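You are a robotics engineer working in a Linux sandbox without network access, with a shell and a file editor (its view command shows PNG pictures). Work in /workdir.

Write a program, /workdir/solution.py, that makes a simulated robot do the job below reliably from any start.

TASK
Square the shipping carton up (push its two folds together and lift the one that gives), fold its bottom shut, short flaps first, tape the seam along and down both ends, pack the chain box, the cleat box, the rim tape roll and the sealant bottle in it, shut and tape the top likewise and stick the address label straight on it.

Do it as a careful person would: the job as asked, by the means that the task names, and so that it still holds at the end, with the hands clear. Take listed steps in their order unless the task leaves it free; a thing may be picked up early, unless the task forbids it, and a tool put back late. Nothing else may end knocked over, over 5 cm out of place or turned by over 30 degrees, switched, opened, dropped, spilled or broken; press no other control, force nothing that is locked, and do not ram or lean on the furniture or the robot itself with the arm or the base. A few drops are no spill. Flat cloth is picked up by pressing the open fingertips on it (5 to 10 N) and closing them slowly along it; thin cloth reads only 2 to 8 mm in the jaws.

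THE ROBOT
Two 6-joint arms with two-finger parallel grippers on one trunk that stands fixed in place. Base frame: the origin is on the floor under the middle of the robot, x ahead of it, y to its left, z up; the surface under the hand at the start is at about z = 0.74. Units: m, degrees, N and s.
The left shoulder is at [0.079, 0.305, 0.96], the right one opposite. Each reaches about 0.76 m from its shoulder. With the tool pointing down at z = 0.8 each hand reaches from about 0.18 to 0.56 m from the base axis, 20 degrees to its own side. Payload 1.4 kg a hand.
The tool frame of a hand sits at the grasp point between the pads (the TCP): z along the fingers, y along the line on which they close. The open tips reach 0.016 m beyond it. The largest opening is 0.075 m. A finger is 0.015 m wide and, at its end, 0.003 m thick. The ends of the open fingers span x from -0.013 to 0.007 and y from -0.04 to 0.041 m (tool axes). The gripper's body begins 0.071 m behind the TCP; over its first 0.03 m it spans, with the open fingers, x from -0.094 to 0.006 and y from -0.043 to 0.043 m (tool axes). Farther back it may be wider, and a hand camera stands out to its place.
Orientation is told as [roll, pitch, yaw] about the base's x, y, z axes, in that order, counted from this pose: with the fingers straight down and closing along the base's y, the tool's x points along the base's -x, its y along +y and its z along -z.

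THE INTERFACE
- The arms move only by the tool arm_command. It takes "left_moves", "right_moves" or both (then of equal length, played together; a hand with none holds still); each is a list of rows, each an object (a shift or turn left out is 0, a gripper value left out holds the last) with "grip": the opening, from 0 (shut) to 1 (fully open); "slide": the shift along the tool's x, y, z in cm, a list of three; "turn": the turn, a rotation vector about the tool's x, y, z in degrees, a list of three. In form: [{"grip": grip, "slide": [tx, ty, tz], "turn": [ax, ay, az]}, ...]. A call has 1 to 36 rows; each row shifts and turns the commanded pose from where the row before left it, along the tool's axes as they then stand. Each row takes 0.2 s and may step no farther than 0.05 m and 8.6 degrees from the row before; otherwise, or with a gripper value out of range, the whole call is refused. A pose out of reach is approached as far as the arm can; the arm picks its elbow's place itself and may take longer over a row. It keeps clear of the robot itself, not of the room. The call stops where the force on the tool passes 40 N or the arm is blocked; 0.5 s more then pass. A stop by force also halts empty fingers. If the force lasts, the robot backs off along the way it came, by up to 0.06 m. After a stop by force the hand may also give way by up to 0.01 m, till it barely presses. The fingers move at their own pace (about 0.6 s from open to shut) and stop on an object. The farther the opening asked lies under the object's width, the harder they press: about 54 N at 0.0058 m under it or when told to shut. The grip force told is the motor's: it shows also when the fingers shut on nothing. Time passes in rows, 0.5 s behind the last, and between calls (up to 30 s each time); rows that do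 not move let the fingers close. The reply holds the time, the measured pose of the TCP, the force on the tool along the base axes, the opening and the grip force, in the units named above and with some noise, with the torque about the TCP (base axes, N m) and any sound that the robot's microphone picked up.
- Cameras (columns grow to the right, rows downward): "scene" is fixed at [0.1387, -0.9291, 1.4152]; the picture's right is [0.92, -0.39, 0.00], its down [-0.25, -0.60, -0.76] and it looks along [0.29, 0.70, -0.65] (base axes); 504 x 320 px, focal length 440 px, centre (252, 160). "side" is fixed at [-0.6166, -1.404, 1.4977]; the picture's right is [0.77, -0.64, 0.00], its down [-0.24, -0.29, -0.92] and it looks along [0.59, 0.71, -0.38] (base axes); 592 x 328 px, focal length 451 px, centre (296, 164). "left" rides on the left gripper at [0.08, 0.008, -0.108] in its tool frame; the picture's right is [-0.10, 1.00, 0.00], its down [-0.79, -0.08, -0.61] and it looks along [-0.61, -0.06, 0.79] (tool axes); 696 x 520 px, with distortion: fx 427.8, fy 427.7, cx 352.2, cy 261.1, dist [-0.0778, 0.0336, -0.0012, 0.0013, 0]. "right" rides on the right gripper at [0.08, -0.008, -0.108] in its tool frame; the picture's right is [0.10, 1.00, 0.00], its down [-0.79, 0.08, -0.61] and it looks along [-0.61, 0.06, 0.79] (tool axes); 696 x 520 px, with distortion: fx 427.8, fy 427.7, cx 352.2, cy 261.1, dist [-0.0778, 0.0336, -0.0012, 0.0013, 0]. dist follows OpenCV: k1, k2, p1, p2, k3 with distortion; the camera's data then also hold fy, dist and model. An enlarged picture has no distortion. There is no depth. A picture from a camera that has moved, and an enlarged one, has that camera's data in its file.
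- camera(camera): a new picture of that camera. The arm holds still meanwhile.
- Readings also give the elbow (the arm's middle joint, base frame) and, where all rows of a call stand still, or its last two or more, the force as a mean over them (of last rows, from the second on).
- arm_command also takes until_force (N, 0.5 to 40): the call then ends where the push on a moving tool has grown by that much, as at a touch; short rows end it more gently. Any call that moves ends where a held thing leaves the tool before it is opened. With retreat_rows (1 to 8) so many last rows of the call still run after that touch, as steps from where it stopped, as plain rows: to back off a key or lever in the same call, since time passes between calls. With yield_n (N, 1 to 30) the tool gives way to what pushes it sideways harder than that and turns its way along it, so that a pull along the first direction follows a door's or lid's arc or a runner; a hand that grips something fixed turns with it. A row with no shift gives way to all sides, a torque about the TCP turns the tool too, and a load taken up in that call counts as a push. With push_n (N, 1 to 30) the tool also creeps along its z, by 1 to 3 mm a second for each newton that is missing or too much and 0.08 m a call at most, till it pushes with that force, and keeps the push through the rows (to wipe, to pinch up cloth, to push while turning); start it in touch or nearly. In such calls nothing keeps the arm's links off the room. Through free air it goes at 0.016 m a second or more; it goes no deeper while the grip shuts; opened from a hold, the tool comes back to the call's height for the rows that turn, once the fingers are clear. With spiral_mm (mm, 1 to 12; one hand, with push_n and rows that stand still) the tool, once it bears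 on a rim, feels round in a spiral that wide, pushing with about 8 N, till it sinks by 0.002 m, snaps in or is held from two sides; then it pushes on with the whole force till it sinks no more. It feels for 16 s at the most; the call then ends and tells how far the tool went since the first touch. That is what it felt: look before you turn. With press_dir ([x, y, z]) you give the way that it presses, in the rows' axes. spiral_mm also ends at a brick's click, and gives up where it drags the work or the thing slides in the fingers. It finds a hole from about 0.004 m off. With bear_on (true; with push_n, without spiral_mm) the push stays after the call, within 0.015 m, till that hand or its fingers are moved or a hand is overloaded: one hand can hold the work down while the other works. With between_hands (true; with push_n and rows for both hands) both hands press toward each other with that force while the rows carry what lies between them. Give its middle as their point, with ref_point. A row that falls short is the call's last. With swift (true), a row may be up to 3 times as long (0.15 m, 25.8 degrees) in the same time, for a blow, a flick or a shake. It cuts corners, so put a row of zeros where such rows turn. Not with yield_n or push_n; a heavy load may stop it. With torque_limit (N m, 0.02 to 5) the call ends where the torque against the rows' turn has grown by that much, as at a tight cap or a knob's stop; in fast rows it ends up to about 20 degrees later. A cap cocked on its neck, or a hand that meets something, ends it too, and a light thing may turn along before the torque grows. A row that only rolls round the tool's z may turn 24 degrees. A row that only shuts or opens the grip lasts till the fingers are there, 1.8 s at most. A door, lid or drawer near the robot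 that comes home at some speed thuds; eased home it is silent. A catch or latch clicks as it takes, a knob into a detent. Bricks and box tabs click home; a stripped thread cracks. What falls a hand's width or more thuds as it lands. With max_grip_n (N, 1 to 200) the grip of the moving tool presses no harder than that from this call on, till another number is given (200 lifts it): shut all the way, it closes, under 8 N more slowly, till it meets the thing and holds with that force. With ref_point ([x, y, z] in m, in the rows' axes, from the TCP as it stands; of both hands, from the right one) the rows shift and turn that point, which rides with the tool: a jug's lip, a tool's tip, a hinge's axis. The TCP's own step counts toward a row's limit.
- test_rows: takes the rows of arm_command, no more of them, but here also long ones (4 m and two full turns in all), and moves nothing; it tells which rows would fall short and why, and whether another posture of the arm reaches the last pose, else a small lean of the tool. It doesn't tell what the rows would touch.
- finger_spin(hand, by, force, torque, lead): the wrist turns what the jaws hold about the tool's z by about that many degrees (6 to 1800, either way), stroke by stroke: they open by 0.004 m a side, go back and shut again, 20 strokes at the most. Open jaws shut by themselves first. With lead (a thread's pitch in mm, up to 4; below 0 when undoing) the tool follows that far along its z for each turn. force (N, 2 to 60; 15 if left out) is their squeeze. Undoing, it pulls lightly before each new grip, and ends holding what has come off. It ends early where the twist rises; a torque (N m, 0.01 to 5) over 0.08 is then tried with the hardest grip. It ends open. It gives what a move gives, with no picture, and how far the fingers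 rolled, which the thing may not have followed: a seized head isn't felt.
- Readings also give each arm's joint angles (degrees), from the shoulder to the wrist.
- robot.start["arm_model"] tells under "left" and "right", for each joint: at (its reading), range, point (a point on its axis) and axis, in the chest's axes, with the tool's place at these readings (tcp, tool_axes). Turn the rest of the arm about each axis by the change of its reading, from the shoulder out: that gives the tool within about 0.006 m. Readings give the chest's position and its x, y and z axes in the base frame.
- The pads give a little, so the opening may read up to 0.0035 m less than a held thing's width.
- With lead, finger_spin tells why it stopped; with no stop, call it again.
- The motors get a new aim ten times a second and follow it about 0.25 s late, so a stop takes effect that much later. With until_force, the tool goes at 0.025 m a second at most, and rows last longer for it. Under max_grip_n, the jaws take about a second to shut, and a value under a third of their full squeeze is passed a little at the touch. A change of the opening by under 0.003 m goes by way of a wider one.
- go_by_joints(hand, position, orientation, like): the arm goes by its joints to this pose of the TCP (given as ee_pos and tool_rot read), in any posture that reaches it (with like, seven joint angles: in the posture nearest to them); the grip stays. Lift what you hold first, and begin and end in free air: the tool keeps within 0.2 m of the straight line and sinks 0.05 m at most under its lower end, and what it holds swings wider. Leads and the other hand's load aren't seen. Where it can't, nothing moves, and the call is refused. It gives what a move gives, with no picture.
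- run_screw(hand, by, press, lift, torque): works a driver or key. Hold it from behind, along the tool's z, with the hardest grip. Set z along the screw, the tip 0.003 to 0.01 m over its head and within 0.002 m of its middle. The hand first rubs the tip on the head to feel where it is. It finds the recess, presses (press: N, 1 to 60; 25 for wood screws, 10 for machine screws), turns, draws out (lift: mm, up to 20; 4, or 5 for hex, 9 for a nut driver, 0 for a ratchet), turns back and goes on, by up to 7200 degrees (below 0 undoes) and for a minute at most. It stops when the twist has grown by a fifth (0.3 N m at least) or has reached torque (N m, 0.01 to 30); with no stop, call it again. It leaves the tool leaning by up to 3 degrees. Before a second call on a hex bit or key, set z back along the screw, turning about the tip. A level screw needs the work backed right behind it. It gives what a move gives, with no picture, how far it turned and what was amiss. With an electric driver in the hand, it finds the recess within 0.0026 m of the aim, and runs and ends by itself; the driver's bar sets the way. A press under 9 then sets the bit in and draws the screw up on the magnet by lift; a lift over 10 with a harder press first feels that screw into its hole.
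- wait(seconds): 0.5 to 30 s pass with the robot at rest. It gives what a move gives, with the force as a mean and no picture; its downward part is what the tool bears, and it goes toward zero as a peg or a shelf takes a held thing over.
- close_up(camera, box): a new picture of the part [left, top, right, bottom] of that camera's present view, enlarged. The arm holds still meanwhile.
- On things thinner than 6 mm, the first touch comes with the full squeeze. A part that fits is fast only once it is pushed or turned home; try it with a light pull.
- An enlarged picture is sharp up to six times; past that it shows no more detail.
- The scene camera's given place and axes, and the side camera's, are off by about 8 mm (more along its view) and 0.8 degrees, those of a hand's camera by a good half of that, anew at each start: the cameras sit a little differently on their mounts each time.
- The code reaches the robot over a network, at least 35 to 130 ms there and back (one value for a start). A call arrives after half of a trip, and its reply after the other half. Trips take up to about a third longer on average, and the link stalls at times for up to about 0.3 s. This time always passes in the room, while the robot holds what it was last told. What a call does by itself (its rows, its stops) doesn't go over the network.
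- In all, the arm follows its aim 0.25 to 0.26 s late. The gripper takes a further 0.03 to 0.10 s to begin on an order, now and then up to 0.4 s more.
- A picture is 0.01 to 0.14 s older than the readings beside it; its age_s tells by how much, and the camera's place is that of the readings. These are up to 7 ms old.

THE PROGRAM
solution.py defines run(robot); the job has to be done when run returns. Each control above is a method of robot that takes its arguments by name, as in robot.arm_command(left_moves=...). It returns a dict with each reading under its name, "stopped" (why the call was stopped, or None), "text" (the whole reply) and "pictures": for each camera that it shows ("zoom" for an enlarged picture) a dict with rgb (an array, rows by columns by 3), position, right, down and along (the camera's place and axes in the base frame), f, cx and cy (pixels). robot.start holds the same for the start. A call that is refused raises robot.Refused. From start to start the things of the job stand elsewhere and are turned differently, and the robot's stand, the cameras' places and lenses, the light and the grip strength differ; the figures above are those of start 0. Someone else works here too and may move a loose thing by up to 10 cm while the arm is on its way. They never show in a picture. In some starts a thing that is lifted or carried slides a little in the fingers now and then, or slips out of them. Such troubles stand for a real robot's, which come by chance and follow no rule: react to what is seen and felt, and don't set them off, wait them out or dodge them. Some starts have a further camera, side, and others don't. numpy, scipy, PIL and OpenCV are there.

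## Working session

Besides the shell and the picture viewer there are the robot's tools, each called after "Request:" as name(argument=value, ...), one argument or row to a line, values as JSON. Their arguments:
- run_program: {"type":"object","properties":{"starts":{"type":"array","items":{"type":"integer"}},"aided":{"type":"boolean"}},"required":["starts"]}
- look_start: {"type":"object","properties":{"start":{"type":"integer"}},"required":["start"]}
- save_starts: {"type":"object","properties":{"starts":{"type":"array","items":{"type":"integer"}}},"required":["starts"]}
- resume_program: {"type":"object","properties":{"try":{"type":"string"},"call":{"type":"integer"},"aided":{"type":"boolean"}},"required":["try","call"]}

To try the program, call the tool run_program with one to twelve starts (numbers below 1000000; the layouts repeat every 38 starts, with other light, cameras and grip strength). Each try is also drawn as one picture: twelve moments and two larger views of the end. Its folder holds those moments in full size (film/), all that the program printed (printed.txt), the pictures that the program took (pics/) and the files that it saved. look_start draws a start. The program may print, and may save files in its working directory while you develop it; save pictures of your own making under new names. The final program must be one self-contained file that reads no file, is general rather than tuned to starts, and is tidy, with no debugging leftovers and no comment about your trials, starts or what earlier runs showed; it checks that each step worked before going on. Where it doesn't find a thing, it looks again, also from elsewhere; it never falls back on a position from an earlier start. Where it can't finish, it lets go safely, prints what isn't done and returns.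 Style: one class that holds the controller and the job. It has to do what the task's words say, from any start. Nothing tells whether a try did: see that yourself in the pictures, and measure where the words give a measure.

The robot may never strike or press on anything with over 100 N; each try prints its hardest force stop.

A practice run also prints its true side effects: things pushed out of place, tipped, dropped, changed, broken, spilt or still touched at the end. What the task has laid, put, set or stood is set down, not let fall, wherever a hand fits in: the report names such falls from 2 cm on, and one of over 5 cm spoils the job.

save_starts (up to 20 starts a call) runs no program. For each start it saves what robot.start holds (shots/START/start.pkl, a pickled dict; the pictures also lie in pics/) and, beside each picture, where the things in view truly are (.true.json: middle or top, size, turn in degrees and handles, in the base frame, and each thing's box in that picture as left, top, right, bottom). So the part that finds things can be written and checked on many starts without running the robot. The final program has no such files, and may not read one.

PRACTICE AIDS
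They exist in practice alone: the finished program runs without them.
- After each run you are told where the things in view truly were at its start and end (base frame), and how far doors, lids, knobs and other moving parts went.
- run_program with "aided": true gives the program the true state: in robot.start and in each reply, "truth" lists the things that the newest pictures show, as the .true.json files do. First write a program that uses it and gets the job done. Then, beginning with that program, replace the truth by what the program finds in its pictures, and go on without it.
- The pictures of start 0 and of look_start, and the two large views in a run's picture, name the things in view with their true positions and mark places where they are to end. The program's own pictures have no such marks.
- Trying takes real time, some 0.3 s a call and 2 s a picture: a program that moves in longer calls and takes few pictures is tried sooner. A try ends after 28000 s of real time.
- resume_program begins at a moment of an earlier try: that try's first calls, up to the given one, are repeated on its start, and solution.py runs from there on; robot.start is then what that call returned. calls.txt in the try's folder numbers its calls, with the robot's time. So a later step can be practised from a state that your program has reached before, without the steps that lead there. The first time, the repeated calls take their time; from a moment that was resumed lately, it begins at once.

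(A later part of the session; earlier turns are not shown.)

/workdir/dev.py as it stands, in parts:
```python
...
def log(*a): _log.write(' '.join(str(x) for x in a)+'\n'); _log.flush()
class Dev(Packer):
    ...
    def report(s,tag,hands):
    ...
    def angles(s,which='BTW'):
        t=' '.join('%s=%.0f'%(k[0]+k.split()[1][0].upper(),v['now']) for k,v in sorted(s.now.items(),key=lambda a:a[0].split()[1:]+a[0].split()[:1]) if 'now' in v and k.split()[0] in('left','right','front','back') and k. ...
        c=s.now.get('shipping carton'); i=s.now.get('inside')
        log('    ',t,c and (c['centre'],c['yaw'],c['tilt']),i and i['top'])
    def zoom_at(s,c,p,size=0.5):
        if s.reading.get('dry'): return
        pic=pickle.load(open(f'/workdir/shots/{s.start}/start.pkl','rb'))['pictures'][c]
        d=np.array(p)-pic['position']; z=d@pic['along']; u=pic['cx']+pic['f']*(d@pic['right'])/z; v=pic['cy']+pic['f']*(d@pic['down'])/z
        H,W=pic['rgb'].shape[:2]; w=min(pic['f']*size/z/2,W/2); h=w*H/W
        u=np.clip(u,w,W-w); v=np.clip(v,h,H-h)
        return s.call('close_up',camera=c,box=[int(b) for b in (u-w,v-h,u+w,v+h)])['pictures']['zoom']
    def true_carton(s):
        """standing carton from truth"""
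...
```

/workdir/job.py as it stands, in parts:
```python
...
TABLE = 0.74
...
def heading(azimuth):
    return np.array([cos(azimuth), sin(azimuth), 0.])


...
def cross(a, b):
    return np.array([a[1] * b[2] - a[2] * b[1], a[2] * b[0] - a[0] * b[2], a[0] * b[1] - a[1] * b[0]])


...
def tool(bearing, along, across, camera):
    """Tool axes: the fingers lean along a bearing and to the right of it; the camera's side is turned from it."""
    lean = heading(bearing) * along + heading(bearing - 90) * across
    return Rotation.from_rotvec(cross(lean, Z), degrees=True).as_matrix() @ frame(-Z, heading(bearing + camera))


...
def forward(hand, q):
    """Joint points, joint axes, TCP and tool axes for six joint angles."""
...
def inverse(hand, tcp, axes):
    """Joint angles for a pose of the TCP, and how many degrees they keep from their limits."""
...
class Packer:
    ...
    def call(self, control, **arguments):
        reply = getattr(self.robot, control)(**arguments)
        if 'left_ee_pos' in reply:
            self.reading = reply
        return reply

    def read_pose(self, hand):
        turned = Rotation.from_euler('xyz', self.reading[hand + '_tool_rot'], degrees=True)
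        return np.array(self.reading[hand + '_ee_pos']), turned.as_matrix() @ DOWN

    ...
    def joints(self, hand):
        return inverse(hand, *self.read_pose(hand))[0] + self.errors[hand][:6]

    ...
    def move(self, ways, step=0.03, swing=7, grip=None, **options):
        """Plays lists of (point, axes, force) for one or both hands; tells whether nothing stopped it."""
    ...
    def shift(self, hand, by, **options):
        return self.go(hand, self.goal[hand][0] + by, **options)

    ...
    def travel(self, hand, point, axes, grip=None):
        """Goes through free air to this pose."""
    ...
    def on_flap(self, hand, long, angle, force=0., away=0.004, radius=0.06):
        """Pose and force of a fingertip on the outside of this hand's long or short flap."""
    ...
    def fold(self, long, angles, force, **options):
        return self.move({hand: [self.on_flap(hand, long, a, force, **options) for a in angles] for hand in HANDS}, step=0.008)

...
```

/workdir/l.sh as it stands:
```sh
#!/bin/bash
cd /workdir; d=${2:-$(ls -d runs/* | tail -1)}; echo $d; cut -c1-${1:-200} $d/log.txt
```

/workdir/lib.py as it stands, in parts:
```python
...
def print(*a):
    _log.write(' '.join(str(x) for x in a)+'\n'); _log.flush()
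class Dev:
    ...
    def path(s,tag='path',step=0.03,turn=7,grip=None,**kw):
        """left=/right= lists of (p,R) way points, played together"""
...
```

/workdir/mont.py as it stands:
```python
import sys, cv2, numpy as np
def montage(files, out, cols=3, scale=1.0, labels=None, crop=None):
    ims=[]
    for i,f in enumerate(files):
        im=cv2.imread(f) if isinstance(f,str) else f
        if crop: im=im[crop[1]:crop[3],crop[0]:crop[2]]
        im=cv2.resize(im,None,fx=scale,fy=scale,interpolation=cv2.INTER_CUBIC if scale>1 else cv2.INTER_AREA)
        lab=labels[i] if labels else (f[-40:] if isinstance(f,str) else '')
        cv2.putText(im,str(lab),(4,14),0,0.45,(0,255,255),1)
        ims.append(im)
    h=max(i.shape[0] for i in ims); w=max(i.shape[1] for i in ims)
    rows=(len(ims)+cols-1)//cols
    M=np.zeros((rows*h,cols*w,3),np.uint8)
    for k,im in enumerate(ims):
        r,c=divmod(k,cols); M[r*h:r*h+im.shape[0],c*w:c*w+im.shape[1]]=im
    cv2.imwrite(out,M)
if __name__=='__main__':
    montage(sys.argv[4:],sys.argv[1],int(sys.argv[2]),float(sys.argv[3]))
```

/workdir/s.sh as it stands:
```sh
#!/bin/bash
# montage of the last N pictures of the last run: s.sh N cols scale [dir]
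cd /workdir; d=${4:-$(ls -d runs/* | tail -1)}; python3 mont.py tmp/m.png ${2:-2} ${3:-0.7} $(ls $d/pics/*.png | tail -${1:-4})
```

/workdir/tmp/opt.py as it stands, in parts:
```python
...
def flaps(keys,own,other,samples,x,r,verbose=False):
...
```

View /workdir/tmp/m.png

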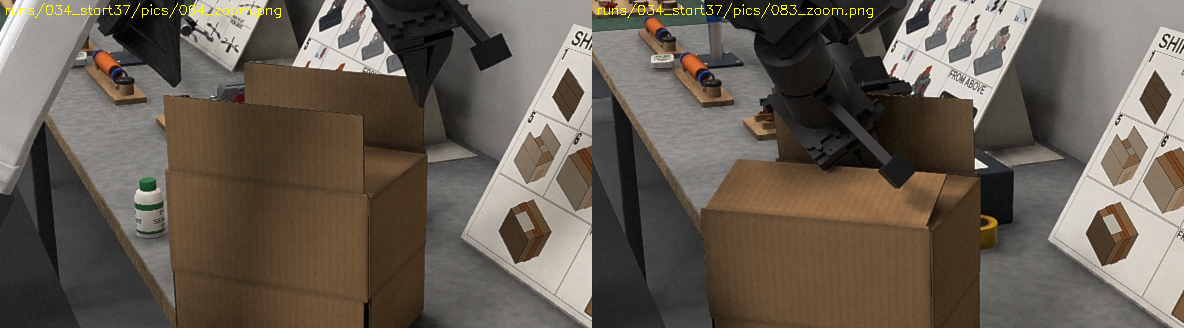

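View /workdir/start0/pics/000_scene.png

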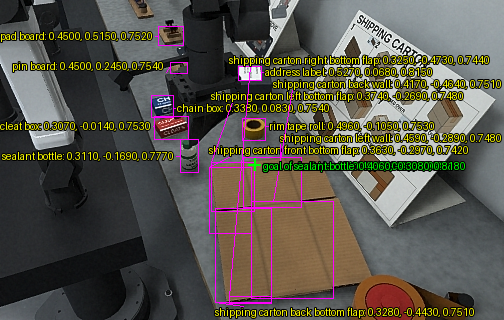

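```bash
cd /workdir && cat > solution.py <<'EOF'
import sys; sys.path.insert(0,'/workdir')
from dev import *
import job
def run(robot):
    d=Dev(robot,37,'031_start37'); c=d.carton[0]+Z*.17; D=heading(135); N=heading(45)
    d.true_carton(); d.flaps['left',False]=d.flaps['right',False]=90
    d.travel('left',*d.on_flap('left',True,0,away=.022,radius=.045)[:2],grip=0)
    d.travel('right',*d.on_flap('right',True,0,away=.022,radius=.066)[:2],grip=0)
    def near(a,f,dn=0):
        p,R,F=d.on_flap('right',True,a,f,radius=.066); return p,R,F-Z*dn
    def far(a,f,r,dn=0,away=.004):
        p,R,F=d.on_flap('left',True,a,f,radius=r,away=away); return p,R,F-Z*dn
    for a,f,b,g in((0,0,0,0),(12,4,8,4),(24,7.5,14,7),(36,7,12,6),(50,7,9,4.5),(65,7,6,3),(80,8,2,1),(90,12,0,0)):
        d.move({'right':[near(a,f,min(a/8,2))],'left':[far(b,g,.045)]},step=.006); d.angles('B')
    d.move({'right':[near(90,20)],'left':[far(0,0,.066,away=.012)]}); d.angles('BW')
    for a,f in((0,0),(12,4.5),(24,8.5),(32,9),(42,9),(55,8),(70,8),(82,8),(90,10)):
        p,R,F=near(90,20); l=far(a,f,.066,min(a/8,2))
        d.move({'right':[(p,R,F-.6*l[2]*[1,1,0])],'left':[l]},step=.006); d.angles('B')
    d.zoom_at('side',c,.6); d.call('wait',seconds=6); d.angles('BW')
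    d.fold(True,[75,60,45],0,away=.015); d.angles('BW'); d.true_carton()
    d.flaps['left',True]=d.flaps['right',True]=55
    d.shift('right',-N*.06+Z*.06)
    top=np.r_[d.carton[0][:2],.9235]; R=tool(135,-40,0,0); p=top+D*.065
    if min(d.now[k+' bottom flap']['now'] for k in('front','back'))>45:
        d.travel('left',p+Z*.075,R,grip=.7); d.zoom_at('side',c,.6)
        d.move({'left':[(p+Z*.035,R),(p+Z*.015,R,-Z*8),(p,R,-Z*15)]},step=.005); d.angles('BWT'); d.zoom_at('side',c,.6)
EOF
```

```text
(no output)
```

Request:
resume_program(
  try="031_start37",
  call=46,
  aided=true,
)

```text
start 37: the program ran to its end; ended at 131 s after 24 calls; force stops 0; side effects: none; picture: runs/035_start37/film.png
truly, at the start (base frame, m): shipping carton middle [0.515, -0.165, 0.742], turned -90.0 degrees; chain box middle [0.539, 0.225, 0.754], turned -13.0 degrees; shipping carton inside top [0.468, -0.165, 0.818], turned -90.0 degrees; cleat box middle [0.376, 0.013, 0.753], turned -174.0 degrees; rim tape roll middle [0.598, -0.029, 0.753], turned -8.0 degrees; sealant bottle middle [0.329, 0.147, 0.777], turned -115.0 degrees; address label middle [0.59, 0.11, 0.815], turned -90.0 degrees; shipping carton front bottom flap middle [0.424, -0.165, 0.742], turned to 0.0 degrees (shut 90.0, open 0.0); shipping carton left bottom flap middle [0.428, -0.135, 0.748], turned to 0.0 degrees (shut 90.0, open 0.0); shipping carton back bottom flap middle [0.424, -0.315, 0.751], turned to 0.0 degrees (shut 90.0, open 0.0); shipping carton right bottom flap middle [0.428, -0.345, 0.744], turned to -0.0 degrees (shut 90.0, open 0.0); shipping carton left wall middle [0.515, -0.135, 0.748], turned to 2.0 degrees (shut 90.0, open 0.0); shipping carton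 back wall middle [0.515, -0.315, 0.751], turned to 178.0 degrees (shut 90.0, open 0.0); shipping carton right wall middle [0.515, -0.345, 0.744], turned to 2.0 degrees (shut 90.0, open 0.0); pad pin middle [0.465, 0.348, 0.766], turned 14.0 degrees; shipping carton left top flap middle [0.602, -0.135, 0.748], turned to 0.0 degrees (shut 90.0, open 0.0)
truly, at the end (base frame, m): shipping carton middle [0.302, -0.28, 0.869], turned -38.0 degrees; shipping carton inside top [0.348, -0.219, 0.916], turned -38.0 degrees; rim tape roll middle [0.6, 0.01, 0.753], turned -5.0 degrees; sealant bottle middle [0.329, 0.147, 0.777], turned -115.0 degrees; address label middle [0.59, 0.11, 0.815], turned -90.0 degrees; shipping carton back bottom flap middle [0.4, -0.163, 0.96], turned to 1.8 degrees (shut 90.0, open 0.0); shipping carton front bottom flap middle [0.32, -0.256, 0.945], turned to 53.2 degrees (shut 90.0, open 0.0); shipping carton back wall middle [0.4, -0.162, 0.869], turned to 92.6 degrees (shut 90.0, open 0.0); shipping carton right bottom flap middle [0.406, -0.262, 0.918], turned to 90.1 degrees (shut 90.0, open 0.0); shipping carton left bottom flap middle [0.296, -0.181, 0.917], turned to 91.3 degrees (shut 90.0, open 0.0); shipping carton right wall middle [0.436, -0.286, 0.869], turned to 87.4 degrees (shut 90.0, open 0.0); shipping carton left wall middle [0.266, -0.156, 0.869], turned to 87.4 degrees (shut 90.0, open 0.0); shipping carton right top flap middle [0.436, -0.287, 0.782], turned to -0.0 degrees (shut 90.0, open 0.0); shipping carton left top flap middle [0.267, -0.156, 0.782], turned to 0.8 degrees (shut 90.0, open 0.0); shipping carton front top flap middle [0.303, -0.279, 0.778], turned to 3.1 degrees (shut 90.0, open 0.0); label feeder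 middle [0.616, 0.11, 0.777], turned -90.0 degrees
truly, parts that move: shipping carton front bottom flap turns from 90 (shut) to 0 (open) degrees: 0 at the start, -1.5 to 90.4 on the way, 53.2 at the end; shipping carton left bottom flap turns from 90 (shut) to 0 (open) degrees: 0 at the start, 0 to 91.4 on the way, 91.3 at the end; shipping carton back bottom flap turns from 90 (shut) to 0 (open) degrees: 0 at the start, -1.7 to 12.7 on the way, 1.8 at the end; shipping carton right bottom flap turns from 90 (shut) to 0 (open) degrees: -0 at the start, -0 to 90.4 on the way, 90.1 at the end; shipping carton left wall turns from 90 (shut) to 0 (open) degrees: 2 at the start, 2 to 87.5 on the way, 87.4 at the end; shipping carton back wall turns from 90 (shut) to 0 (open) degrees: 178 at the start, 92.5 to 178 on the way, 92.6 at the end; shipping carton right wall turns from 90 (shut) to 0 (open) degrees: 2 at the start, 2 to 87.5 on the way, 87.4 at the end; shipping carton left top flap turns from 90 (shut) to 0 (open) degrees: 0 at the start, 0 to 0.9 on the way, 0.8 at the end
```

```bash
cd /workdir && ./l.sh 200 && ./s.sh 3 3 0.8
```

```text
runs/035_start37
resumed 91.8 91.9
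carton [ 0.416 -0.173  0.869] 135.0 0.922
[21 95s] run:7 |l [0.484 -0.104 0.969] e[-1 0 2] a1 F[0 0 0] w0
[22 100s] run:8 |r [0.347 -0.243 0.989] e[1 -1 1] a0 F[1 0 -1] w0
[23 101s] run:14 |r [0.357 -0.23 0.987] e[-2 0 -1] a0 F[0 0 0] w0 |l [0.473 -0.115 0.964] e[0 1 -3] a0 F[0 0 0] w0
     bB=-1 fB=-2 lB=91 rB=90 ([0.359, -0.226, 0.869], -45.0, 90) [0.413, -0.171, 0.916]
[24 102s] run:14 |r [0.366 -0.219 0.986] e[-3 1 -2] a1 F[3 3 -2] w0 |l [0.465 -0.122 0.964] e[-3 -1 -3] a1 F[-2 -3 -1] w0
     bB=7 fB=9 lB=91 rB=90 ([0.358, -0.226, 0.869], -44.0, 90) [0.412, -0.172, 0.916]
[25 104s] run:14 |r [0.375 -0.209 0.981] e[-3 1 -3] a1 F[5 4 -5] w0 |l [0.459 -0.128 0.964] e[-6 -4 -3] a2 F[-4 -4 -1] w0
     bB=13 fB=23 lB=91 rB=90 ([0.356, -0.228, 0.869], -45.0, 90) [0.41, -0.173, 0.916]
[26 105s] run:14 |r [0.384 -0.2 0.973] e[-3 2 -4] a1 F[3 3 -5] w0 |l [0.46 -0.127 0.963] e[-7 -5 -3] a1 F[-4 -3 0] w0
     bB=13 fB=36 lB=91 rB=90 ([0.356, -0.228, 0.869], -45.0, 90) [0.41, -0.173, 0.916]
[27 106s] run:14 |r [0.392 -0.192 0.962] e[-4 1 -6] a1 F[3 2 -6] w0 |l [0.462 -0.125 0.964] e[-6 -4 -3] a1 F[-3 -2 0] w0
     bB=10 fB=52 lB=91 rB=90 ([0.356, -0.228, 0.869], -45.0, 90) [0.41, -0.173, 0.916]
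[28 107s] run:14 |r [0.398 -0.186 0.944] e[-5 0 -10] a2 F[0 1 -5] w0 |l [0.464 -0.123 0.964] e[-5 -3 -3] a1 F[-2 -1 0] w0
     bB=7 fB=73 lB=91 rB=90 ([0.356, -0.228, 0.869], -45.0, 90) [0.41, -0.173, 0.916]
[29 108s] run:14 |r [0.404 -0.184 0.928] e[-3 -2 -10] a2 F[-2 0 -6] w0 |l [0.468 -0.12 0.964] e[-4 -3 -3] a1 F[-1 0 1] w0
     bB=3 fB=90 lB=91 rB=90 ([0.356, -0.228, 0.869], -45.0, 90) [0.41, -0.174, 0.916]
[30 109s] run:14 |r [0.414 -0.183 0.925] e[6 -2 -1] a2 F[-6 -2 -10] w0 |l [0.472 -0.117 0.964] e[-1 -1 -3] a0 F[0 1 1] w0
     bB=2 fB=90 lB=91 rB=90 ([0.357, -0.227, 0.869], -45.0, 90) [0.411, -0.173, 0.916]
[31 110s] run:15 |r [0.414 -0.184 0.92 ] e[6 -4 -6] a2 F[-9 -4 -13] w0 |l [0.478 -0.112 0.988] e[-1 -1 0] a0 F[0 1 0] w0
     bB=2 fB=90 lB=91 rB=90 bW=93 lW=87 rW=87 ([0.358, -0.227, 0.869], -45.0, 90) [0.411, -0.172, 0.916]
[32 111s] run:18 |r [0.414 -0.183 0.92 ] e[6 -3 -6] a2 F[-10 -5 -12] w0 |l [0.473 -0.116 0.986] e[0 0 -2] a0 F[0 0 0] w0
     bB=2 fB=90 lB=91 rB=90 ([0.358, -0.227, 0.869], -45.0, 90) [0.411, -0.172, 0.916]
[33 112s] run:18 |r [0.415 -0.182 0.921] e[7 -2 -5] a2 F[-9 -3 -12] w0 |l [0.457 -0.131 0.983] e[-6 -5 -4] a2 F[-3 -1 -2] w0
     bB=11 fB=90 lB=91 rB=90 ([0.354, -0.23, 0.869], -45.0, 90) [0.408, -0.175, 0.916]
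[34 114s] run:18 |r [0.408 -0.185 0.909] e[-1 -4 -17] a2 F[-7 -1 -9] w0 |l [0.432 -0.147 0.97 ] e[-22 -11 -14] a5 F[-4 -1 -3] w0
     bB=11 fB=90 lB=91 rB=90 ([0.334, -0.252, 0.867], -42.0, 89) [0.385, -0.196, 0.915]
[35 115s] run:18 |r [0.398 -0.187 0.898] e[-11 -7 -28] a5 F[-5 -1 -8] w0 |l [0.408 -0.152 0.948] e[-40 -11 -32] a8 F[-3 0 -1] w0
     bB=3 fB=90 lB=91 rB=90 ([0.315, -0.276, 0.868], -37.0, 90) [0.362, -0.215, 0.915]
[36 116s] run:18 |r [0.397 -0.188 0.897] e[-11 -8 -29] a5 F[-6 -1 -8] w0 |l [0.404 -0.15 0.929] e[-36 -1 -44] a9 F[-2 -2 -1] w0
     bB=3 fB=90 lB=91 rB=90 ([0.315, -0.276, 0.868], -37.0, 90) [0.361, -0.215, 0.915]
[37 117s] run:18 |r [0.396 -0.189 0.897] e[-12 -9 -29] a6 F[-6 -1 -8] w0 |l [0.404 -0.15 0.919] e[-30 6 -44] a8 F[-1 -1 -3] w0
     bB=4 fB=90 lB=91 rB=90 ([0.314, -0.277, 0.867], -37.0, 89) [0.36, -0.216, 0.915]
[38 118s] run:18 |r [0.396 -0.191 0.897] e[-12 -11 -29] a6 F[-6 -1 -9] w0 |l [0.407 -0.149 0.902] e[-21 13 -47] a8 F[-1 -1 -3] w0
     bB=7 fB=90 lB=91 rB=90 ([0.314, -0.278, 0.867], -37.0, 89) [0.36, -0.217, 0.915]
[39 119s] run:18 |r [0.396 -0.192 0.896] e[-13 -12 -30] a6 F[-6 -2 -9] w0 |l [0.413 -0.145 0.888] e[-11 19 -47] a8 F[-1 -1 -4] w0
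     bB=8 fB=90 lB=91 rB=90 ([0.313, -0.279, 0.867], -37.0, 89) [0.359, -0.218, 0.915]
[40 120s] run:18 |r [0.395 -0.193 0.896] e[-13 -13 -30] a6 F[-6 -2 -9] w0 |l [0.413 -0.142 0.878] e[-10 23 -48] a9 F[0 -1 -6] w0
     bB=8 fB=90 lB=91 rB=90 ([0.313, -0.279, 0.867], -37.0, 89) [0.359, -0.218, 0.915]
     bB=8 fB=90 lB=91 rB=90 bW=93 lW=87 rW=87 ([0.313, -0.279, 0.867], -37.0, 89) [0.359, -0.219, 0.915]
[43 130s] run:20 |l [0.446 -0.142 0.971] e[-1 0 -4] a1 F[0 0 1] w0 |r [0.385 -0.205 0.973] e[0 0 -2] a0 F[-1 -1 1] w0
     bB=2 fB=53 lB=91 rB=90 bW=93 lW=87 rW=87 ([0.302, -0.28, 0.869], -38.0, 90) [0.348, -0.219, 0.916]
carton [ 0.351 -0.221  0.869] 142.0 0.922
[44 131s] run:22 |r [0.343 -0.248 1.032] e[1 -1 -3] a0 F[-1 -1 1] w0
```

View /workdir/tmp/m.png

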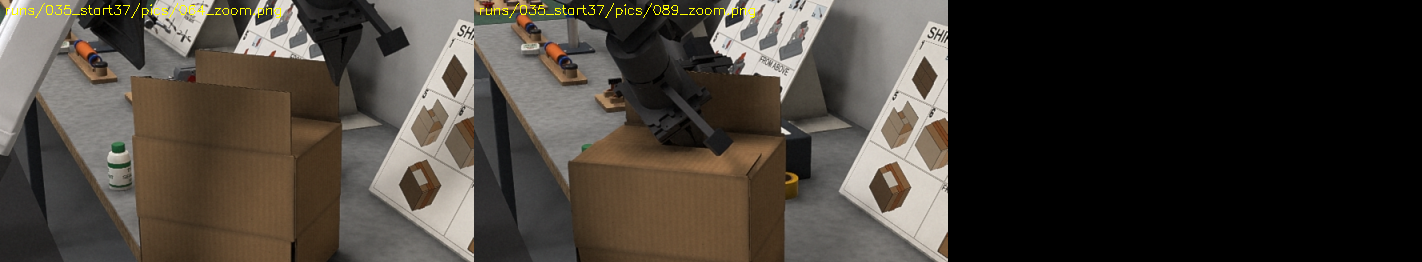

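```bash
cd /workdir && cat > solution.py <<'EOF'
import sys; sys.path.insert(0,'/workdir')
from dev import *
import job
def run(robot):
    d=Dev(robot,37,'031_start37'); c=d.carton[0]+Z*.17; D=heading(135); N=heading(45)
    d.true_carton(); d.flaps['left',False]=d.flaps['right',False]=90
    d.carton=(np.array([.412,-.172,TABLE]),135,.922)
    d.travel('left',*d.on_flap('left',True,0,away=.022,radius=.036)[:2],grip=0)
    d.travel('right',*d.on_flap('right',True,0,away=.022,radius=.056)[:2],grip=0)
    def near(a,f,dn=0,r=.056):
        p,R,F=d.on_flap('right',True,a,f,radius=r); return p,R,F-Z*dn
    def far(a,f,r,dn=0,away=.004):
        p,R,F=d.on_flap('left',True,a,f,radius=r,away=away); return p,R,F-Z*dn
    for a,f,b,g in((0,0,0,0),(12,4.5,8,4),(24,8.5,13,7),(36,8,11,6),(50,7,8,4.5),(65,6.5,5,3),(80,6.5,2,1),(90,8,0,0)):
        d.move({'right':[near(a,f,min(a/8,2))],'left':[far(b,g,.036)]},step=.006); d.angles('B')
    d.move({'right':[near(90,18,r=.052)],'left':[far(0,0,.06,away=.012)]}); d.angles('BW')
    for a,f in((0,0),(12,4.5),(24,8.5),(32,8.5),(42,8),(55,7),(70,7),(82,7),(90,9)):
        p,R,F=near(90,18,r=.052); l=far(a,f,.058,min(a/8,2))
        d.move({'right':[(p,R,F-.6*l[2]*[1,1,0])],'left':[l]},step=.006); d.angles('B')
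    d.zoom_at('side',c,.6); d.call('wait',seconds=6); d.angles('BW')
    d.fold(True,[75,60,45],0,away=.015); d.angles('BW'); d.true_carton()
    d.flaps['left',True]=d.flaps['right',True]=55
    d.shift('right',-N*.06+Z*.06)
    top=np.r_[d.carton[0][:2],.9235]; R=tool(135,-40,0,0); p=top+D*.065
    if min(d.now[k+' bottom flap']['now'] for k in('front','back'))>45:
        d.travel('left',p+Z*.075,R,grip=.7); d.zoom_at('side',c,.6)
        d.move({'left':[(p+Z*.035,R),(p+Z*.015,R,-Z*8),(p,R,-Z*15)]},step=.005); d.angles('BWT'); d.zoom_at('side',c,.6)
EOF
```

```text
(no output)
```

Request:
resume_program(
  try="031_start37",
  call=46,
  aided=true,
)

```text
start 37: the program ran to its end; ended at 131 s after 24 calls; force stops 0; side effects: carton back bottom is still touched; picture: runs/036_start37/film.png
truly, at the start (base frame, m): shipping carton middle [0.515, -0.165, 0.742], turned -90.0 degrees; chain box middle [0.539, 0.225, 0.754], turned -13.0 degrees; shipping carton inside top [0.468, -0.165, 0.818], turned -90.0 degrees; cleat box middle [0.376, 0.013, 0.753], turned -174.0 degrees; rim tape roll middle [0.598, -0.029, 0.753], turned -8.0 degrees; sealant bottle middle [0.329, 0.147, 0.777], turned -115.0 degrees; address label middle [0.59, 0.11, 0.815], turned -90.0 degrees; shipping carton front bottom flap middle [0.424, -0.165, 0.742], turned to 0.0 degrees (shut 90.0, open 0.0); shipping carton left bottom flap middle [0.428, -0.135, 0.748], turned to 0.0 degrees (shut 90.0, open 0.0); shipping carton back bottom flap middle [0.424, -0.315, 0.751], turned to 0.0 degrees (shut 90.0, open 0.0); shipping carton right bottom flap middle [0.428, -0.345, 0.744], turned to -0.0 degrees (shut 90.0, open 0.0); shipping carton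 left wall middle [0.515, -0.135, 0.748], turned to 2.0 degrees (shut 90.0, open 0.0); shipping carton back wall middle [0.515, -0.315, 0.751], turned to 178.0 degrees (shut 90.0, open 0.0); shipping carton right wall middle [0.515, -0.345, 0.744], turned to 2.0 degrees (shut 90.0, open 0.0); pad pin middle [0.465, 0.348, 0.766], turned 14.0 degrees; shipping carton left top flap middle [0.602, -0.135, 0.748], turned to 0.0 degrees (shut 90.0, open 0.0)
truly, at the end (base frame, m): shipping carton middle [0.333, -0.252, 0.868], turned -42.0 degrees; shipping carton inside top [0.384, -0.196, 0.917], turned -42.0 degrees; rim tape roll middle [0.6, 0.01, 0.753], turned -5.0 degrees; sealant bottle middle [0.329, 0.147, 0.777], turned -115.0 degrees; address label middle [0.59, 0.11, 0.815], turned -90.0 degrees; shipping carton back bottom flap middle [0.439, -0.145, 0.962], turned to 1.8 degrees (shut 90.0, open 0.0); shipping carton front bottom flap middle [0.352, -0.23, 0.945], turned to 52.7 degrees (shut 90.0, open 0.0); shipping carton back wall middle [0.441, -0.143, 0.871], turned to 92.6 degrees (shut 90.0, open 0.0); shipping carton left bottom flap middle [0.334, -0.153, 0.918], turned to 91.3 degrees (shut 90.0, open 0.0); shipping carton right bottom flap middle [0.438, -0.243, 0.918], turned to 90.3 degrees (shut 90.0, open 0.0); shipping carton left wall middle [0.308, -0.125, 0.869], turned to 87.4 degrees (shut 90.0, open 0.0); shipping carton right wall middle [0.466, -0.269, 0.869], turned to 87.4 degrees (shut 90.0, open 0.0); shipping carton left top flap middle [0.309, -0.125, 0.782], turned to 0.8 degrees (shut 90.0, open 0.0); shipping carton right top flap middle [0.467, -0.268, 0.782], turned to -0.1 degrees (shut 90.0, open 0.0); shipping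 carton front top flap middle [0.337, -0.247, 0.777], turned to 8.3 degrees (shut 90.0, open 0.0); label feeder middle [0.616, 0.11, 0.777], turned -90.0 degrees
truly, parts that move: shipping carton front bottom flap turns from 90 (shut) to 0 (open) degrees: 0 at the start, -1.5 to 90.4 on the way, 52.7 at the end; shipping carton left bottom flap turns from 90 (shut) to 0 (open) degrees: 0 at the start, 0 to 91.4 on the way, 91.3 at the end; shipping carton back bottom flap turns from 90 (shut) to 0 (open) degrees: 0 at the start, -1.7 to 12.6 on the way, 1.8 at the end; shipping carton right bottom flap turns from 90 (shut) to 0 (open) degrees: -0 at the start, -0 to 90.3 on the way, 90.3 at the end; shipping carton left wall turns from 90 (shut) to 0 (open) degrees: 2 at the start, 2 to 87.5 on the way, 87.4 at the end; shipping carton back wall turns from 90 (shut) to 0 (open) degrees: 178 at the start, 92.5 to 178 on the way, 92.6 at the end; shipping carton right wall turns from 90 (shut) to 0 (open) degrees: 2 at the start, 2 to 87.5 on the way, 87.4 at the end; shipping carton left top flap turns from 90 (shut) to 0 (open) degrees: 0 at the start, 0 to 0.9 on the way, 0.8 at the end
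```

```bash
cd /workdir && ./l.sh 200 && ./s.sh 3 3 0.8
```

```text
runs/036_start37
resumed 91.8 91.9
carton [ 0.416 -0.173  0.869] 135.0 0.922
[21 95s] run:8 |l [0.481 -0.102 0.959] e[-1 0 1] a1 F[-1 1 0] w0
[22 100s] run:9 |r [0.343 -0.242 0.979] e[0 0 1] a0 F[0 0 0] w0
[23 102s] run:15 |r [0.354 -0.229 0.978] e[-1 0 0] a0 F[1 0 0] w0 |l [0.47 -0.114 0.955] e[1 1 -3] a0 F[-1 1 0] w0
     bB=0 fB=-2 lB=91 rB=90 ([0.359, -0.226, 0.869], -45.0, 90) [0.413, -0.171, 0.916]
[24 103s] run:15 |r [0.361 -0.22 0.976] e[-2 1 -1] a0 F[3 3 -2] w0 |l [0.462 -0.119 0.955] e[-3 -1 -3] a1 F[-2 -2 -1] w0
     bB=5 fB=9 lB=91 rB=90 ([0.356, -0.228, 0.869], -44.0, 90) [0.41, -0.173, 0.916]
[25 104s] run:15 |r [0.369 -0.211 0.973] e[-2 2 -1] a1 F[6 5 -5] w0 |l [0.459 -0.123 0.955] e[-4 -3 -3] a2 F[-4 -4 -2] w0
     bB=10 fB=22 lB=91 rB=90 ([0.356, -0.228, 0.869], -44.0, 90) [0.41, -0.173, 0.916]
[26 105s] run:15 |r [0.377 -0.203 0.967] e[-2 2 -2] a1 F[4 4 -6] w0 |l [0.459 -0.123 0.955] e[-5 -3 -3] a2 F[-3 -4 -1] w0
     bB=10 fB=34 lB=91 rB=90 ([0.356, -0.228, 0.869], -44.0, 90) [0.41, -0.173, 0.916]
[27 106s] run:15 |r [0.383 -0.196 0.959] e[-3 1 -2] a1 F[4 3 -8] w0 |l [0.461 -0.122 0.955] e[-4 -3 -3] a1 F[-3 -2 0] w0
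     bB=9 fB=48 lB=91 rB=90 ([0.356, -0.228, 0.869], -44.0, 90) [0.41, -0.173, 0.916]
[28 107s] run:15 |r [0.389 -0.19 0.944] e[-4 1 -5] a1 F[1 1 -6] w0 |l [0.463 -0.12 0.955] e[-4 -2 -3] a1 F[-2 -1 1] w0
     bB=6 fB=69 lB=91 rB=90 ([0.356, -0.228, 0.869], -44.0, 90) [0.41, -0.173, 0.916]
[29 108s] run:15 |r [0.394 -0.189 0.929] e[-3 -2 -7] a1 F[-1 0 -6] w0 |l [0.466 -0.117 0.955] e[-2 -1 -3] a1 F[0 -1 0] w0
     bB=3 fB=89 lB=91 rB=90 ([0.356, -0.228, 0.869], -44.0, 90) [0.41, -0.173, 0.916]
[30 109s] run:15 |r [0.403 -0.188 0.927] e[6 -2 1] a2 F[-5 -2 -7] w0 |l [0.469 -0.116 0.955] e[0 -1 -3] a0 F[-1 1 1] w0
     bB=2 fB=90 lB=91 rB=90 ([0.356, -0.228, 0.869], -44.0, 90) [0.41, -0.173, 0.916]
[31 110s] run:16 |r [0.401 -0.191 0.921] e[7 -2 -5] a2 F[-11 -5 -10] w0 |l [0.473 -0.111 0.976] e[-1 -1 -6] a0 F[-1 2 1] w0
     bB=2 fB=90 lB=91 rB=90 bW=93 lW=87 rW=87 ([0.356, -0.228, 0.869], -44.0, 90) [0.41, -0.173, 0.916]
[32 111s] run:19 |r [0.401 -0.191 0.921] e[7 -2 -5] a2 F[-10 -5 -10] w0 |l [0.469 -0.115 0.975] e[0 0 -5] a0 F[-1 1 1] w0
     bB=2 fB=90 lB=91 rB=90 ([0.356, -0.228, 0.869], -44.0, 90) [0.41, -0.173, 0.916]
[33 113s] run:19 |r [0.402 -0.19 0.924] e[8 0 -2] a2 F[-9 -3 -10] w0 |l [0.454 -0.129 0.975] e[-6 -5 -5] a2 F[-3 -1 -2] w0
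     bB=10 fB=90 lB=91 rB=90 ([0.352, -0.233, 0.869], -44.0, 90) [0.406, -0.178, 0.916]
[34 114s] run:19 |r [0.398 -0.19 0.918] e[4 -1 -8] a1 F[-7 -2 -9] w0 |l [0.429 -0.141 0.958] e[-23 -9 -19] a5 F[-4 -2 -2] w0
     bB=10 fB=90 lB=91 rB=90 ([0.334, -0.253, 0.867], -43.0, 89) [0.385, -0.197, 0.915]
[35 115s] run:19 |r [0.398 -0.192 0.917] e[3 -3 -9] a1 F[-6 -1 -10] w0 |l [0.427 -0.141 0.95 ] e[-20 -4 -23] a5 F[-4 -2 -3] w0
     bB=9 fB=90 lB=91 rB=90 ([0.332, -0.254, 0.867], -43.0, 89) [0.384, -0.198, 0.915]
[36 116s] run:19 |r [0.396 -0.193 0.915] e[1 -3 -11] a1 F[-6 -1 -10] w0 |l [0.426 -0.141 0.941] e[-14 2 -27] a5 F[-4 -2 -3] w0
     bB=7 fB=90 lB=91 rB=90 ([0.33, -0.257, 0.866], -43.0, 89) [0.381, -0.201, 0.915]
[37 117s] run:19 |r [0.395 -0.194 0.913] e[0 -5 -13] a2 F[-7 -2 -9] w0 |l [0.425 -0.14 0.924] e[-9 10 -34] a5 F[-4 -1 -3] w0
     bB=5 fB=90 lB=91 rB=90 ([0.328, -0.259, 0.865], -43.0, 89) [0.379, -0.203, 0.914]
[38 118s] run:19 |r [0.394 -0.196 0.912] e[-1 -7 -14] a2 F[-7 -2 -10] w0 |l [0.424 -0.141 0.912] e[-4 14 -33] a5 F[-2 -1 -4] w0
     bB=8 fB=90 lB=91 rB=90 ([0.327, -0.26, 0.865], -43.0, 89) [0.378, -0.205, 0.914]
[39 119s] run:19 |r [0.394 -0.197 0.912] e[-1 -8 -14] a2 F[-7 -2 -10] w0 |l [0.424 -0.138 0.895] e[-2 20 -39] a7 F[-1 -2 -4] w0
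     bB=11 fB=90 lB=91 rB=90 ([0.326, -0.26, 0.865], -43.0, 89) [0.378, -0.205, 0.914]
[40 120s] run:19 |r [0.394 -0.197 0.912] e[-1 -8 -14] a2 F[-8 -3 -10] w0 |l [0.425 -0.133 0.879] e[0 26 -47] a8 F[-2 0 -4] w0
     bB=13 fB=90 lB=91 rB=90 ([0.326, -0.26, 0.865], -43.0, 89) [0.378, -0.205, 0.914]
     bB=13 fB=90 lB=91 rB=90 bW=93 lW=87 rW=87 ([0.326, -0.261, 0.865], -43.0, 89) [0.377, -0.205, 0.914]
[43 130s] run:21 |l [0.443 -0.14 0.968] e[0 1 -7] a1 F[-1 1 1] w0 |r [0.381 -0.203 0.974] e[1 0 -1] a0 F[-1 -1 1] w0
     bB=2 fB=53 lB=91 rB=90 bW=93 lW=87 rW=87 ([0.333, -0.252, 0.868], -42.0, 89) [0.384, -0.196, 0.917]
carton [ 0.387 -0.197  0.869] 138.0 0.921
[44 131s] run:23 |r [0.339 -0.247 1.033] e[1 -1 -2] a1 F[-1 0 1] w0
```

View /workdir/tmp/m.png

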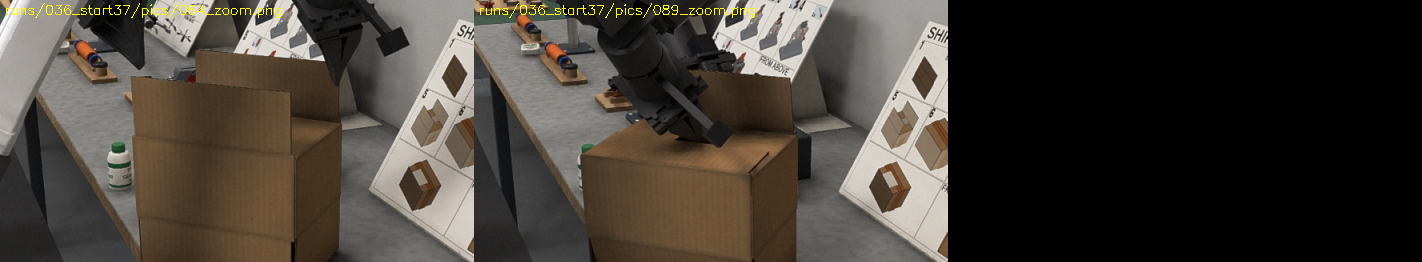

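```bash
cd /workdir && sed -n 50,62p runs/036_start37/calls.txt | cut -c1-150 && cat > solution.py <<'EOF'
import sys; sys.path.insert(0,'/workdir')
from dev import *
import job
def run(robot):
    d=Dev(robot,37,'036_start37'); c=d.carton[0]+Z*.17; D=heading(135); N=heading(45)
    def show():
        r=d.call('wait',seconds=.5); h='right'
        log(r['right_wrist_force'],r['right_ft_torque'],np.round(d.joints(h),1),np.round(inverse(h,*d.sent[h])[0]-inverse(h,*d.read_pose(h))[0],1),r['right_joint angles'])
        d.report('',['right']); d.angles('BT')
    show()
    d.call('camera',camera='right'); d.zoom_at('scene',c,.45)
    for f in (14,8,4):
        d.move({'right':[d.on_flap('right',True,90,f,radius=.052)]}); show()
    d.call('camera',camera='right'); d.zoom_at('scene',c,.45)
EOF
```

```text
50 102.6 s arm_command
51 103.6 s arm_command
52 104.6 s arm_command
53 105.8 s arm_command
54 107.0 s arm_command
55 108.3 s arm_command
56 109.3 s arm_command
57 110.5 s arm_command
58 111.4 s arm_command
59 112.6 s arm_command
60 113.9 s arm_command
61 114.8 s arm_command
62 115.8 s arm_command
```

Request:
resume_program(
  try="036_start37",
  call=57,
  aided=true,
)

```text
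start 37: the program ran to its end; ended at 118 s after 11 calls; force stops 0; side effects: carton front bottom is still touched; picture: runs/037_start37/film.png
truly, at the start (base frame, m): shipping carton middle [0.515, -0.165, 0.742], turned -90.0 degrees; chain box middle [0.539, 0.225, 0.754], turned -13.0 degrees; shipping carton inside top [0.468, -0.165, 0.818], turned -90.0 degrees; cleat box middle [0.376, 0.013, 0.753], turned -174.0 degrees; rim tape roll middle [0.598, -0.029, 0.753], turned -8.0 degrees; sealant bottle middle [0.329, 0.147, 0.777], turned -115.0 degrees; address label middle [0.59, 0.11, 0.815], turned -90.0 degrees; shipping carton front bottom flap middle [0.424, -0.165, 0.742], turned to 0.0 degrees (shut 90.0, open 0.0); shipping carton left bottom flap middle [0.428, -0.135, 0.748], turned to 0.0 degrees (shut 90.0, open 0.0); shipping carton back bottom flap middle [0.424, -0.315, 0.751], turned to 0.0 degrees (shut 90.0, open 0.0); shipping carton right bottom flap middle [0.428, -0.345, 0.744], turned to -0.0 degrees (shut 90.0, open 0.0); shipping carton left wall middle [0.515, -0.135, 0.748], turned to 2.0 degrees (shut 90.0, open 0.0); shipping carton back wall middle [0.515, -0.315, 0.751], turned to 178.0 degrees (shut 90.0, open 0.0); shipping carton right wall middle [0.515, -0.345, 0.744], turned to 2.0 degrees (shut 90.0, open 0.0); pad pin middle [0.465, 0.348, 0.766], turned 14.0 degrees; shipping carton left top flap middle [0.602, -0.135, 0.748], turned to 0.0 degrees (shut 90.0, open 0.0)
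truly, at the end (base frame, m): shipping carton middle [0.356, -0.228, 0.869], turned -44.0 degrees; chain box middle [0.539, 0.225, 0.754], turned -13.0 degrees; shipping carton inside top [0.41, -0.173, 0.916], turned -44.0 degrees; sealant bottle middle [0.329, 0.147, 0.777], turned -115.0 degrees; address label middle [0.59, 0.11, 0.815], turned -90.0 degrees; shipping carton front bottom flap middle [0.383, -0.201, 0.922], turned to 89.7 degrees (shut 90.0, open 0.0); shipping carton back bottom flap middle [0.467, -0.124, 0.96], turned to 1.7 degrees (shut 90.0, open 0.0); shipping carton right bottom flap middle [0.462, -0.222, 0.918], turned to 90.2 degrees (shut 90.0, open 0.0); shipping carton left bottom flap middle [0.362, -0.129, 0.917], turned to 91.3 degrees (shut 90.0, open 0.0); shipping carton back wall middle [0.468, -0.123, 0.869], turned to 92.6 degrees (shut 90.0, open 0.0); shipping carton right wall middle [0.489, -0.25, 0.869], turned to 87.4 degrees (shut 90.0, open 0.0); shipping carton left wall middle [0.336, -0.101, 0.869], turned to 87.4 degrees (shut 90.0, open 0.0); shipping carton front top flap middle [0.356, -0.228, 0.778], turned to 0.7 degrees (shut 90.0, open 0.0); shipping carton right top flap middle [0.488, -0.25, 0.782], turned to -0.0 degrees (shut 90.0, open 0.0); label feeder middle [0.616, 0.11, 0.777], turned -90.0 degrees; carton leaflet middle [0.779, -0.24, 0.873], turned -90.0 degrees
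truly, parts that move: shipping carton front bottom flap turns from 90 (shut) to 0 (open) degrees: 0 at the start, -1.5 to 90.3 on the way, 89.7 at the end; shipping carton left bottom flap turns from 90 (shut) to 0 (open) degrees: 0 at the start, 0 to 91.4 on the way, 91.3 at the end; shipping carton back bottom flap turns from 90 (shut) to 0 (open) degrees: 0 at the start, -1.7 to 10.4 on the way, 1.7 at the end; shipping carton right bottom flap turns from 90 (shut) to 0 (open) degrees: -0 at the start, -0 to 90.2 on the way, 90.2 at the end; shipping carton left wall turns from 90 (shut) to 0 (open) degrees: 2 at the start, 2 to 87.5 on the way, 87.4 at the end; shipping carton back wall turns from 90 (shut) to 0 (open) degrees: 178 at the start, 92.5 to 178 on the way, 92.6 at the end; shipping carton right wall turns from 90 (shut) to 0 (open) degrees: 2 at the start, 2 to 87.5 on the way, 87.4 at the end; shipping carton left top flap turns from 90 (shut) to 0 (open) degrees: 0 at the start, 0 to 0 on the way, 0 at the end
```

```bash
cd /workdir && ./l.sh 250 && ./s.sh 4 2 0.9
```

```text
runs/037_start37
resumed 110.5 110.5
[-1.3, 0.4, 13.4] [0.06, -0.07, 0.02] [ 10.  -15.5 141.4  13.5  62.4 -79.5] [-0.3  3.2  3.8 11.5  2.9  2.1] [9.7, -16.0, 0.0, 141.5, 11.0, 61.1, -79.4]
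[32 112s] |r [0.401 -0.191 0.922] e[6 -2 -4] a2 F[-10 -5 -10] w0
     bB=2 fB=90 lB=91 rB=90 bT=1 fT=1 rT=-0 ([0.356, -0.228, 0.869], -44.0, 90) [0.41, -0.173, 0.916]
[35 113s] run:13 |r [0.402 -0.19 0.925] e[7 -1 -1] a2 F[-9 -4 -8] w0
[-0.7, 0.5, 10.2] [0.05, -0.06, 0.03] [  9.9 -15.8 141.4  13.2  62.  -79.7] [-0.1  2.7  2.7 10.   2.3  1.8] [9.5, -16.4, 0.0, 141.5, 10.9, 60.6, -79.6]
[36 114s] |r [0.402 -0.191 0.925] e[8 -1 -1] a2 F[-9 -4 -8] w0
     bB=2 fB=90 lB=91 rB=90 bT=1 fT=1 rT=-0 ([0.356, -0.228, 0.869], -44.0, 90) [0.41, -0.173, 0.916]
[37 115s] run:13 |r [0.402 -0.189 0.927] e[7 0 1] a2 F[-7 -3 -3] w0
[0.6, 0.4, 6.2] [0.01, -0.04, 0.02] [ 10.  -15.9 140.8  14.2  61.8 -79.8] [-0.2  1.4  1.7  6.4  1.   1.1] [9.7, -16.5, 0.0, 140.8, 12.0, 60.5, -79.7]
[38 116s] |r [0.402 -0.189 0.927] e[7 0 1] a2 F[-7 -3 -3] w0
     bB=2 fB=90 lB=91 rB=90 bT=1 fT=1 rT=-0 ([0.356, -0.228, 0.869], -44.0, 90) [0.41, -0.173, 0.916]
[39 117s] run:13 |r [0.401 -0.19 0.929] e[6 -1 3] a2 F[-4 -2 -2] w0
[0.3, 0.2, 2.6] [0.0, -0.07, 0.02] [  9.9 -16.4 140.6  14.8  61.8 -79.6] [-0.2  1.   0.7  4.   0.2  0.3] [9.5, -16.9, 0.0, 140.7, 12.6, 60.4, -79.6]
[40 118s] |r [0.4 -0.19 0.929] e[6 0 3] a2 F[-5 -2 -2] w0
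     bB=2 fB=90 lB=91 rB=90 bT=1 fT=1 rT=-0 ([0.356, -0.228, 0.869], -44.0, 90) [0.41, -0.173, 0.916]
```

View /workdir/tmp/m.png

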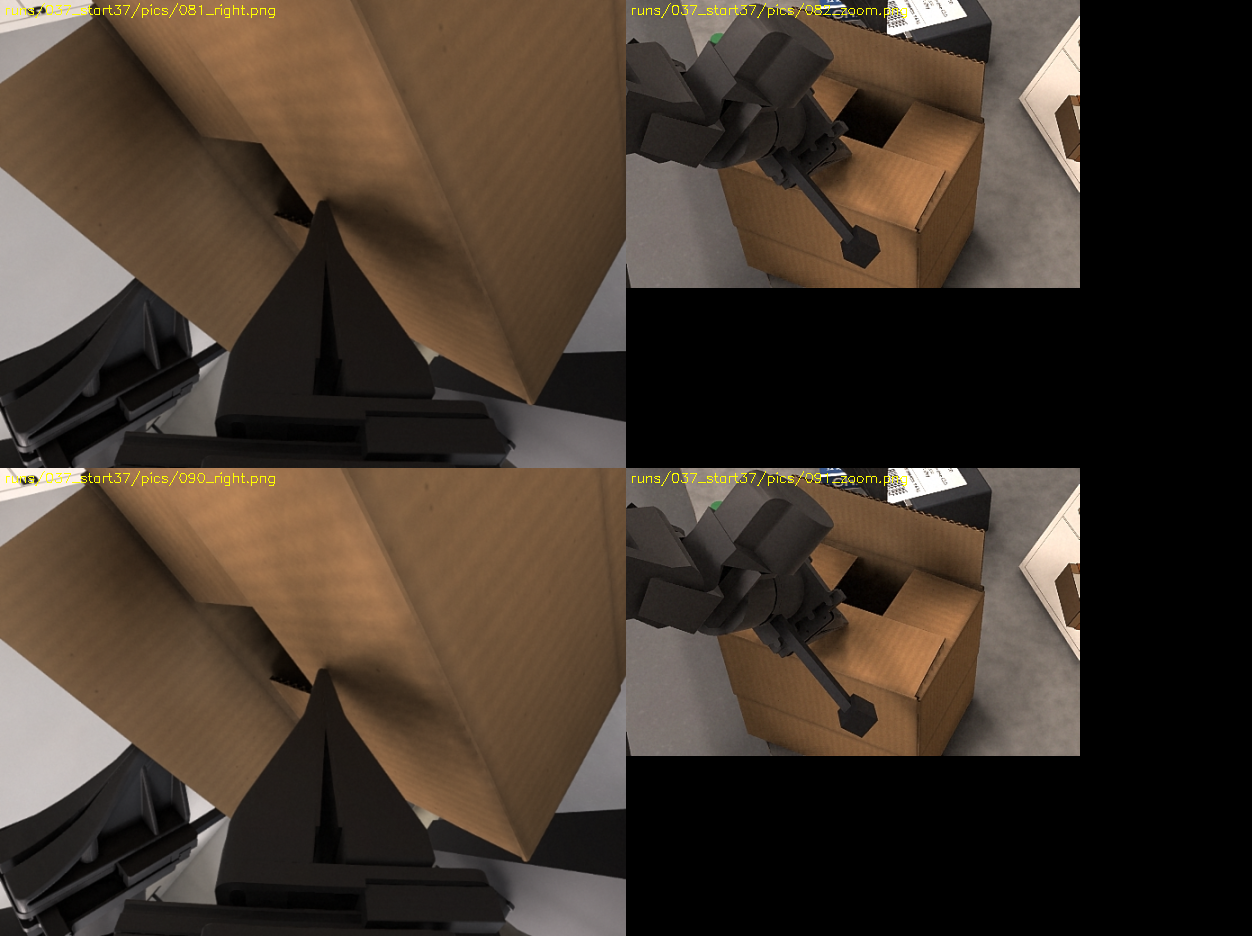

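```bash
cd /workdir && cat > tmp/k.py <<'EOF'
import sys; sys.path.insert(0,'/workdir')
from job import *
np.set_printoptions(precision=2,suppress=True,linewidth=200)
D=[([-1.3, 0.4, 13.4],[0.06, -0.07, 0.02],[9.7, -16.0, 141.5, 11.0, 61.1, -79.4],[-0.3,3.2,3.8,11.5,2.9,2.1]),
([-0.7, 0.5, 10.2],[0.05, -0.06, 0.03],[9.5, -16.4, 141.5, 10.9, 60.6, -79.6],[-0.1,2.7,2.7,10.,2.3,1.8]),
([0.6, 0.4, 6.2],[0.01, -0.04, 0.02],[9.7, -16.5, 140.8, 12.0, 60.5, -79.7],[-0.2,1.4,1.7,6.4,1.,1.1]),
([0.3, 0.2, 2.6],[0.0, -0.07, 0.02],[9.5, -16.9, 140.7, 12.6, 60.4, -79.6],[-0.2,1.,0.7,4.,0.2,0.3])]
for F,T,q,tr in D:
    P,A,tcp,R=forward('right',np.array(q)); tau=-(np.cross(A,tcp-P)@F+A@T)
    print(tau,tau/np.radians(tr))
EOF
python3 tmp/k.py; grep -rn "STIFF\|K=\[" lib2.py kin.py lib.py | head
```

```text
[-0.28  4.36  5.02  2.    0.6   0.34] [53.63 78.03 75.77  9.97 11.83  9.21]
[-0.26  3.34  3.94  1.6   0.49  0.28] [151.55  70.78  83.65   9.18  12.24   8.95]
[-0.09  2.04  2.67  1.15  0.24  0.22] [26.05 83.59 90.12 10.31 13.91 11.43]
[-0.06  0.9   1.19  0.54  0.1   0.13] [15.92 51.85 97.2   7.78 29.7  25.59]
```

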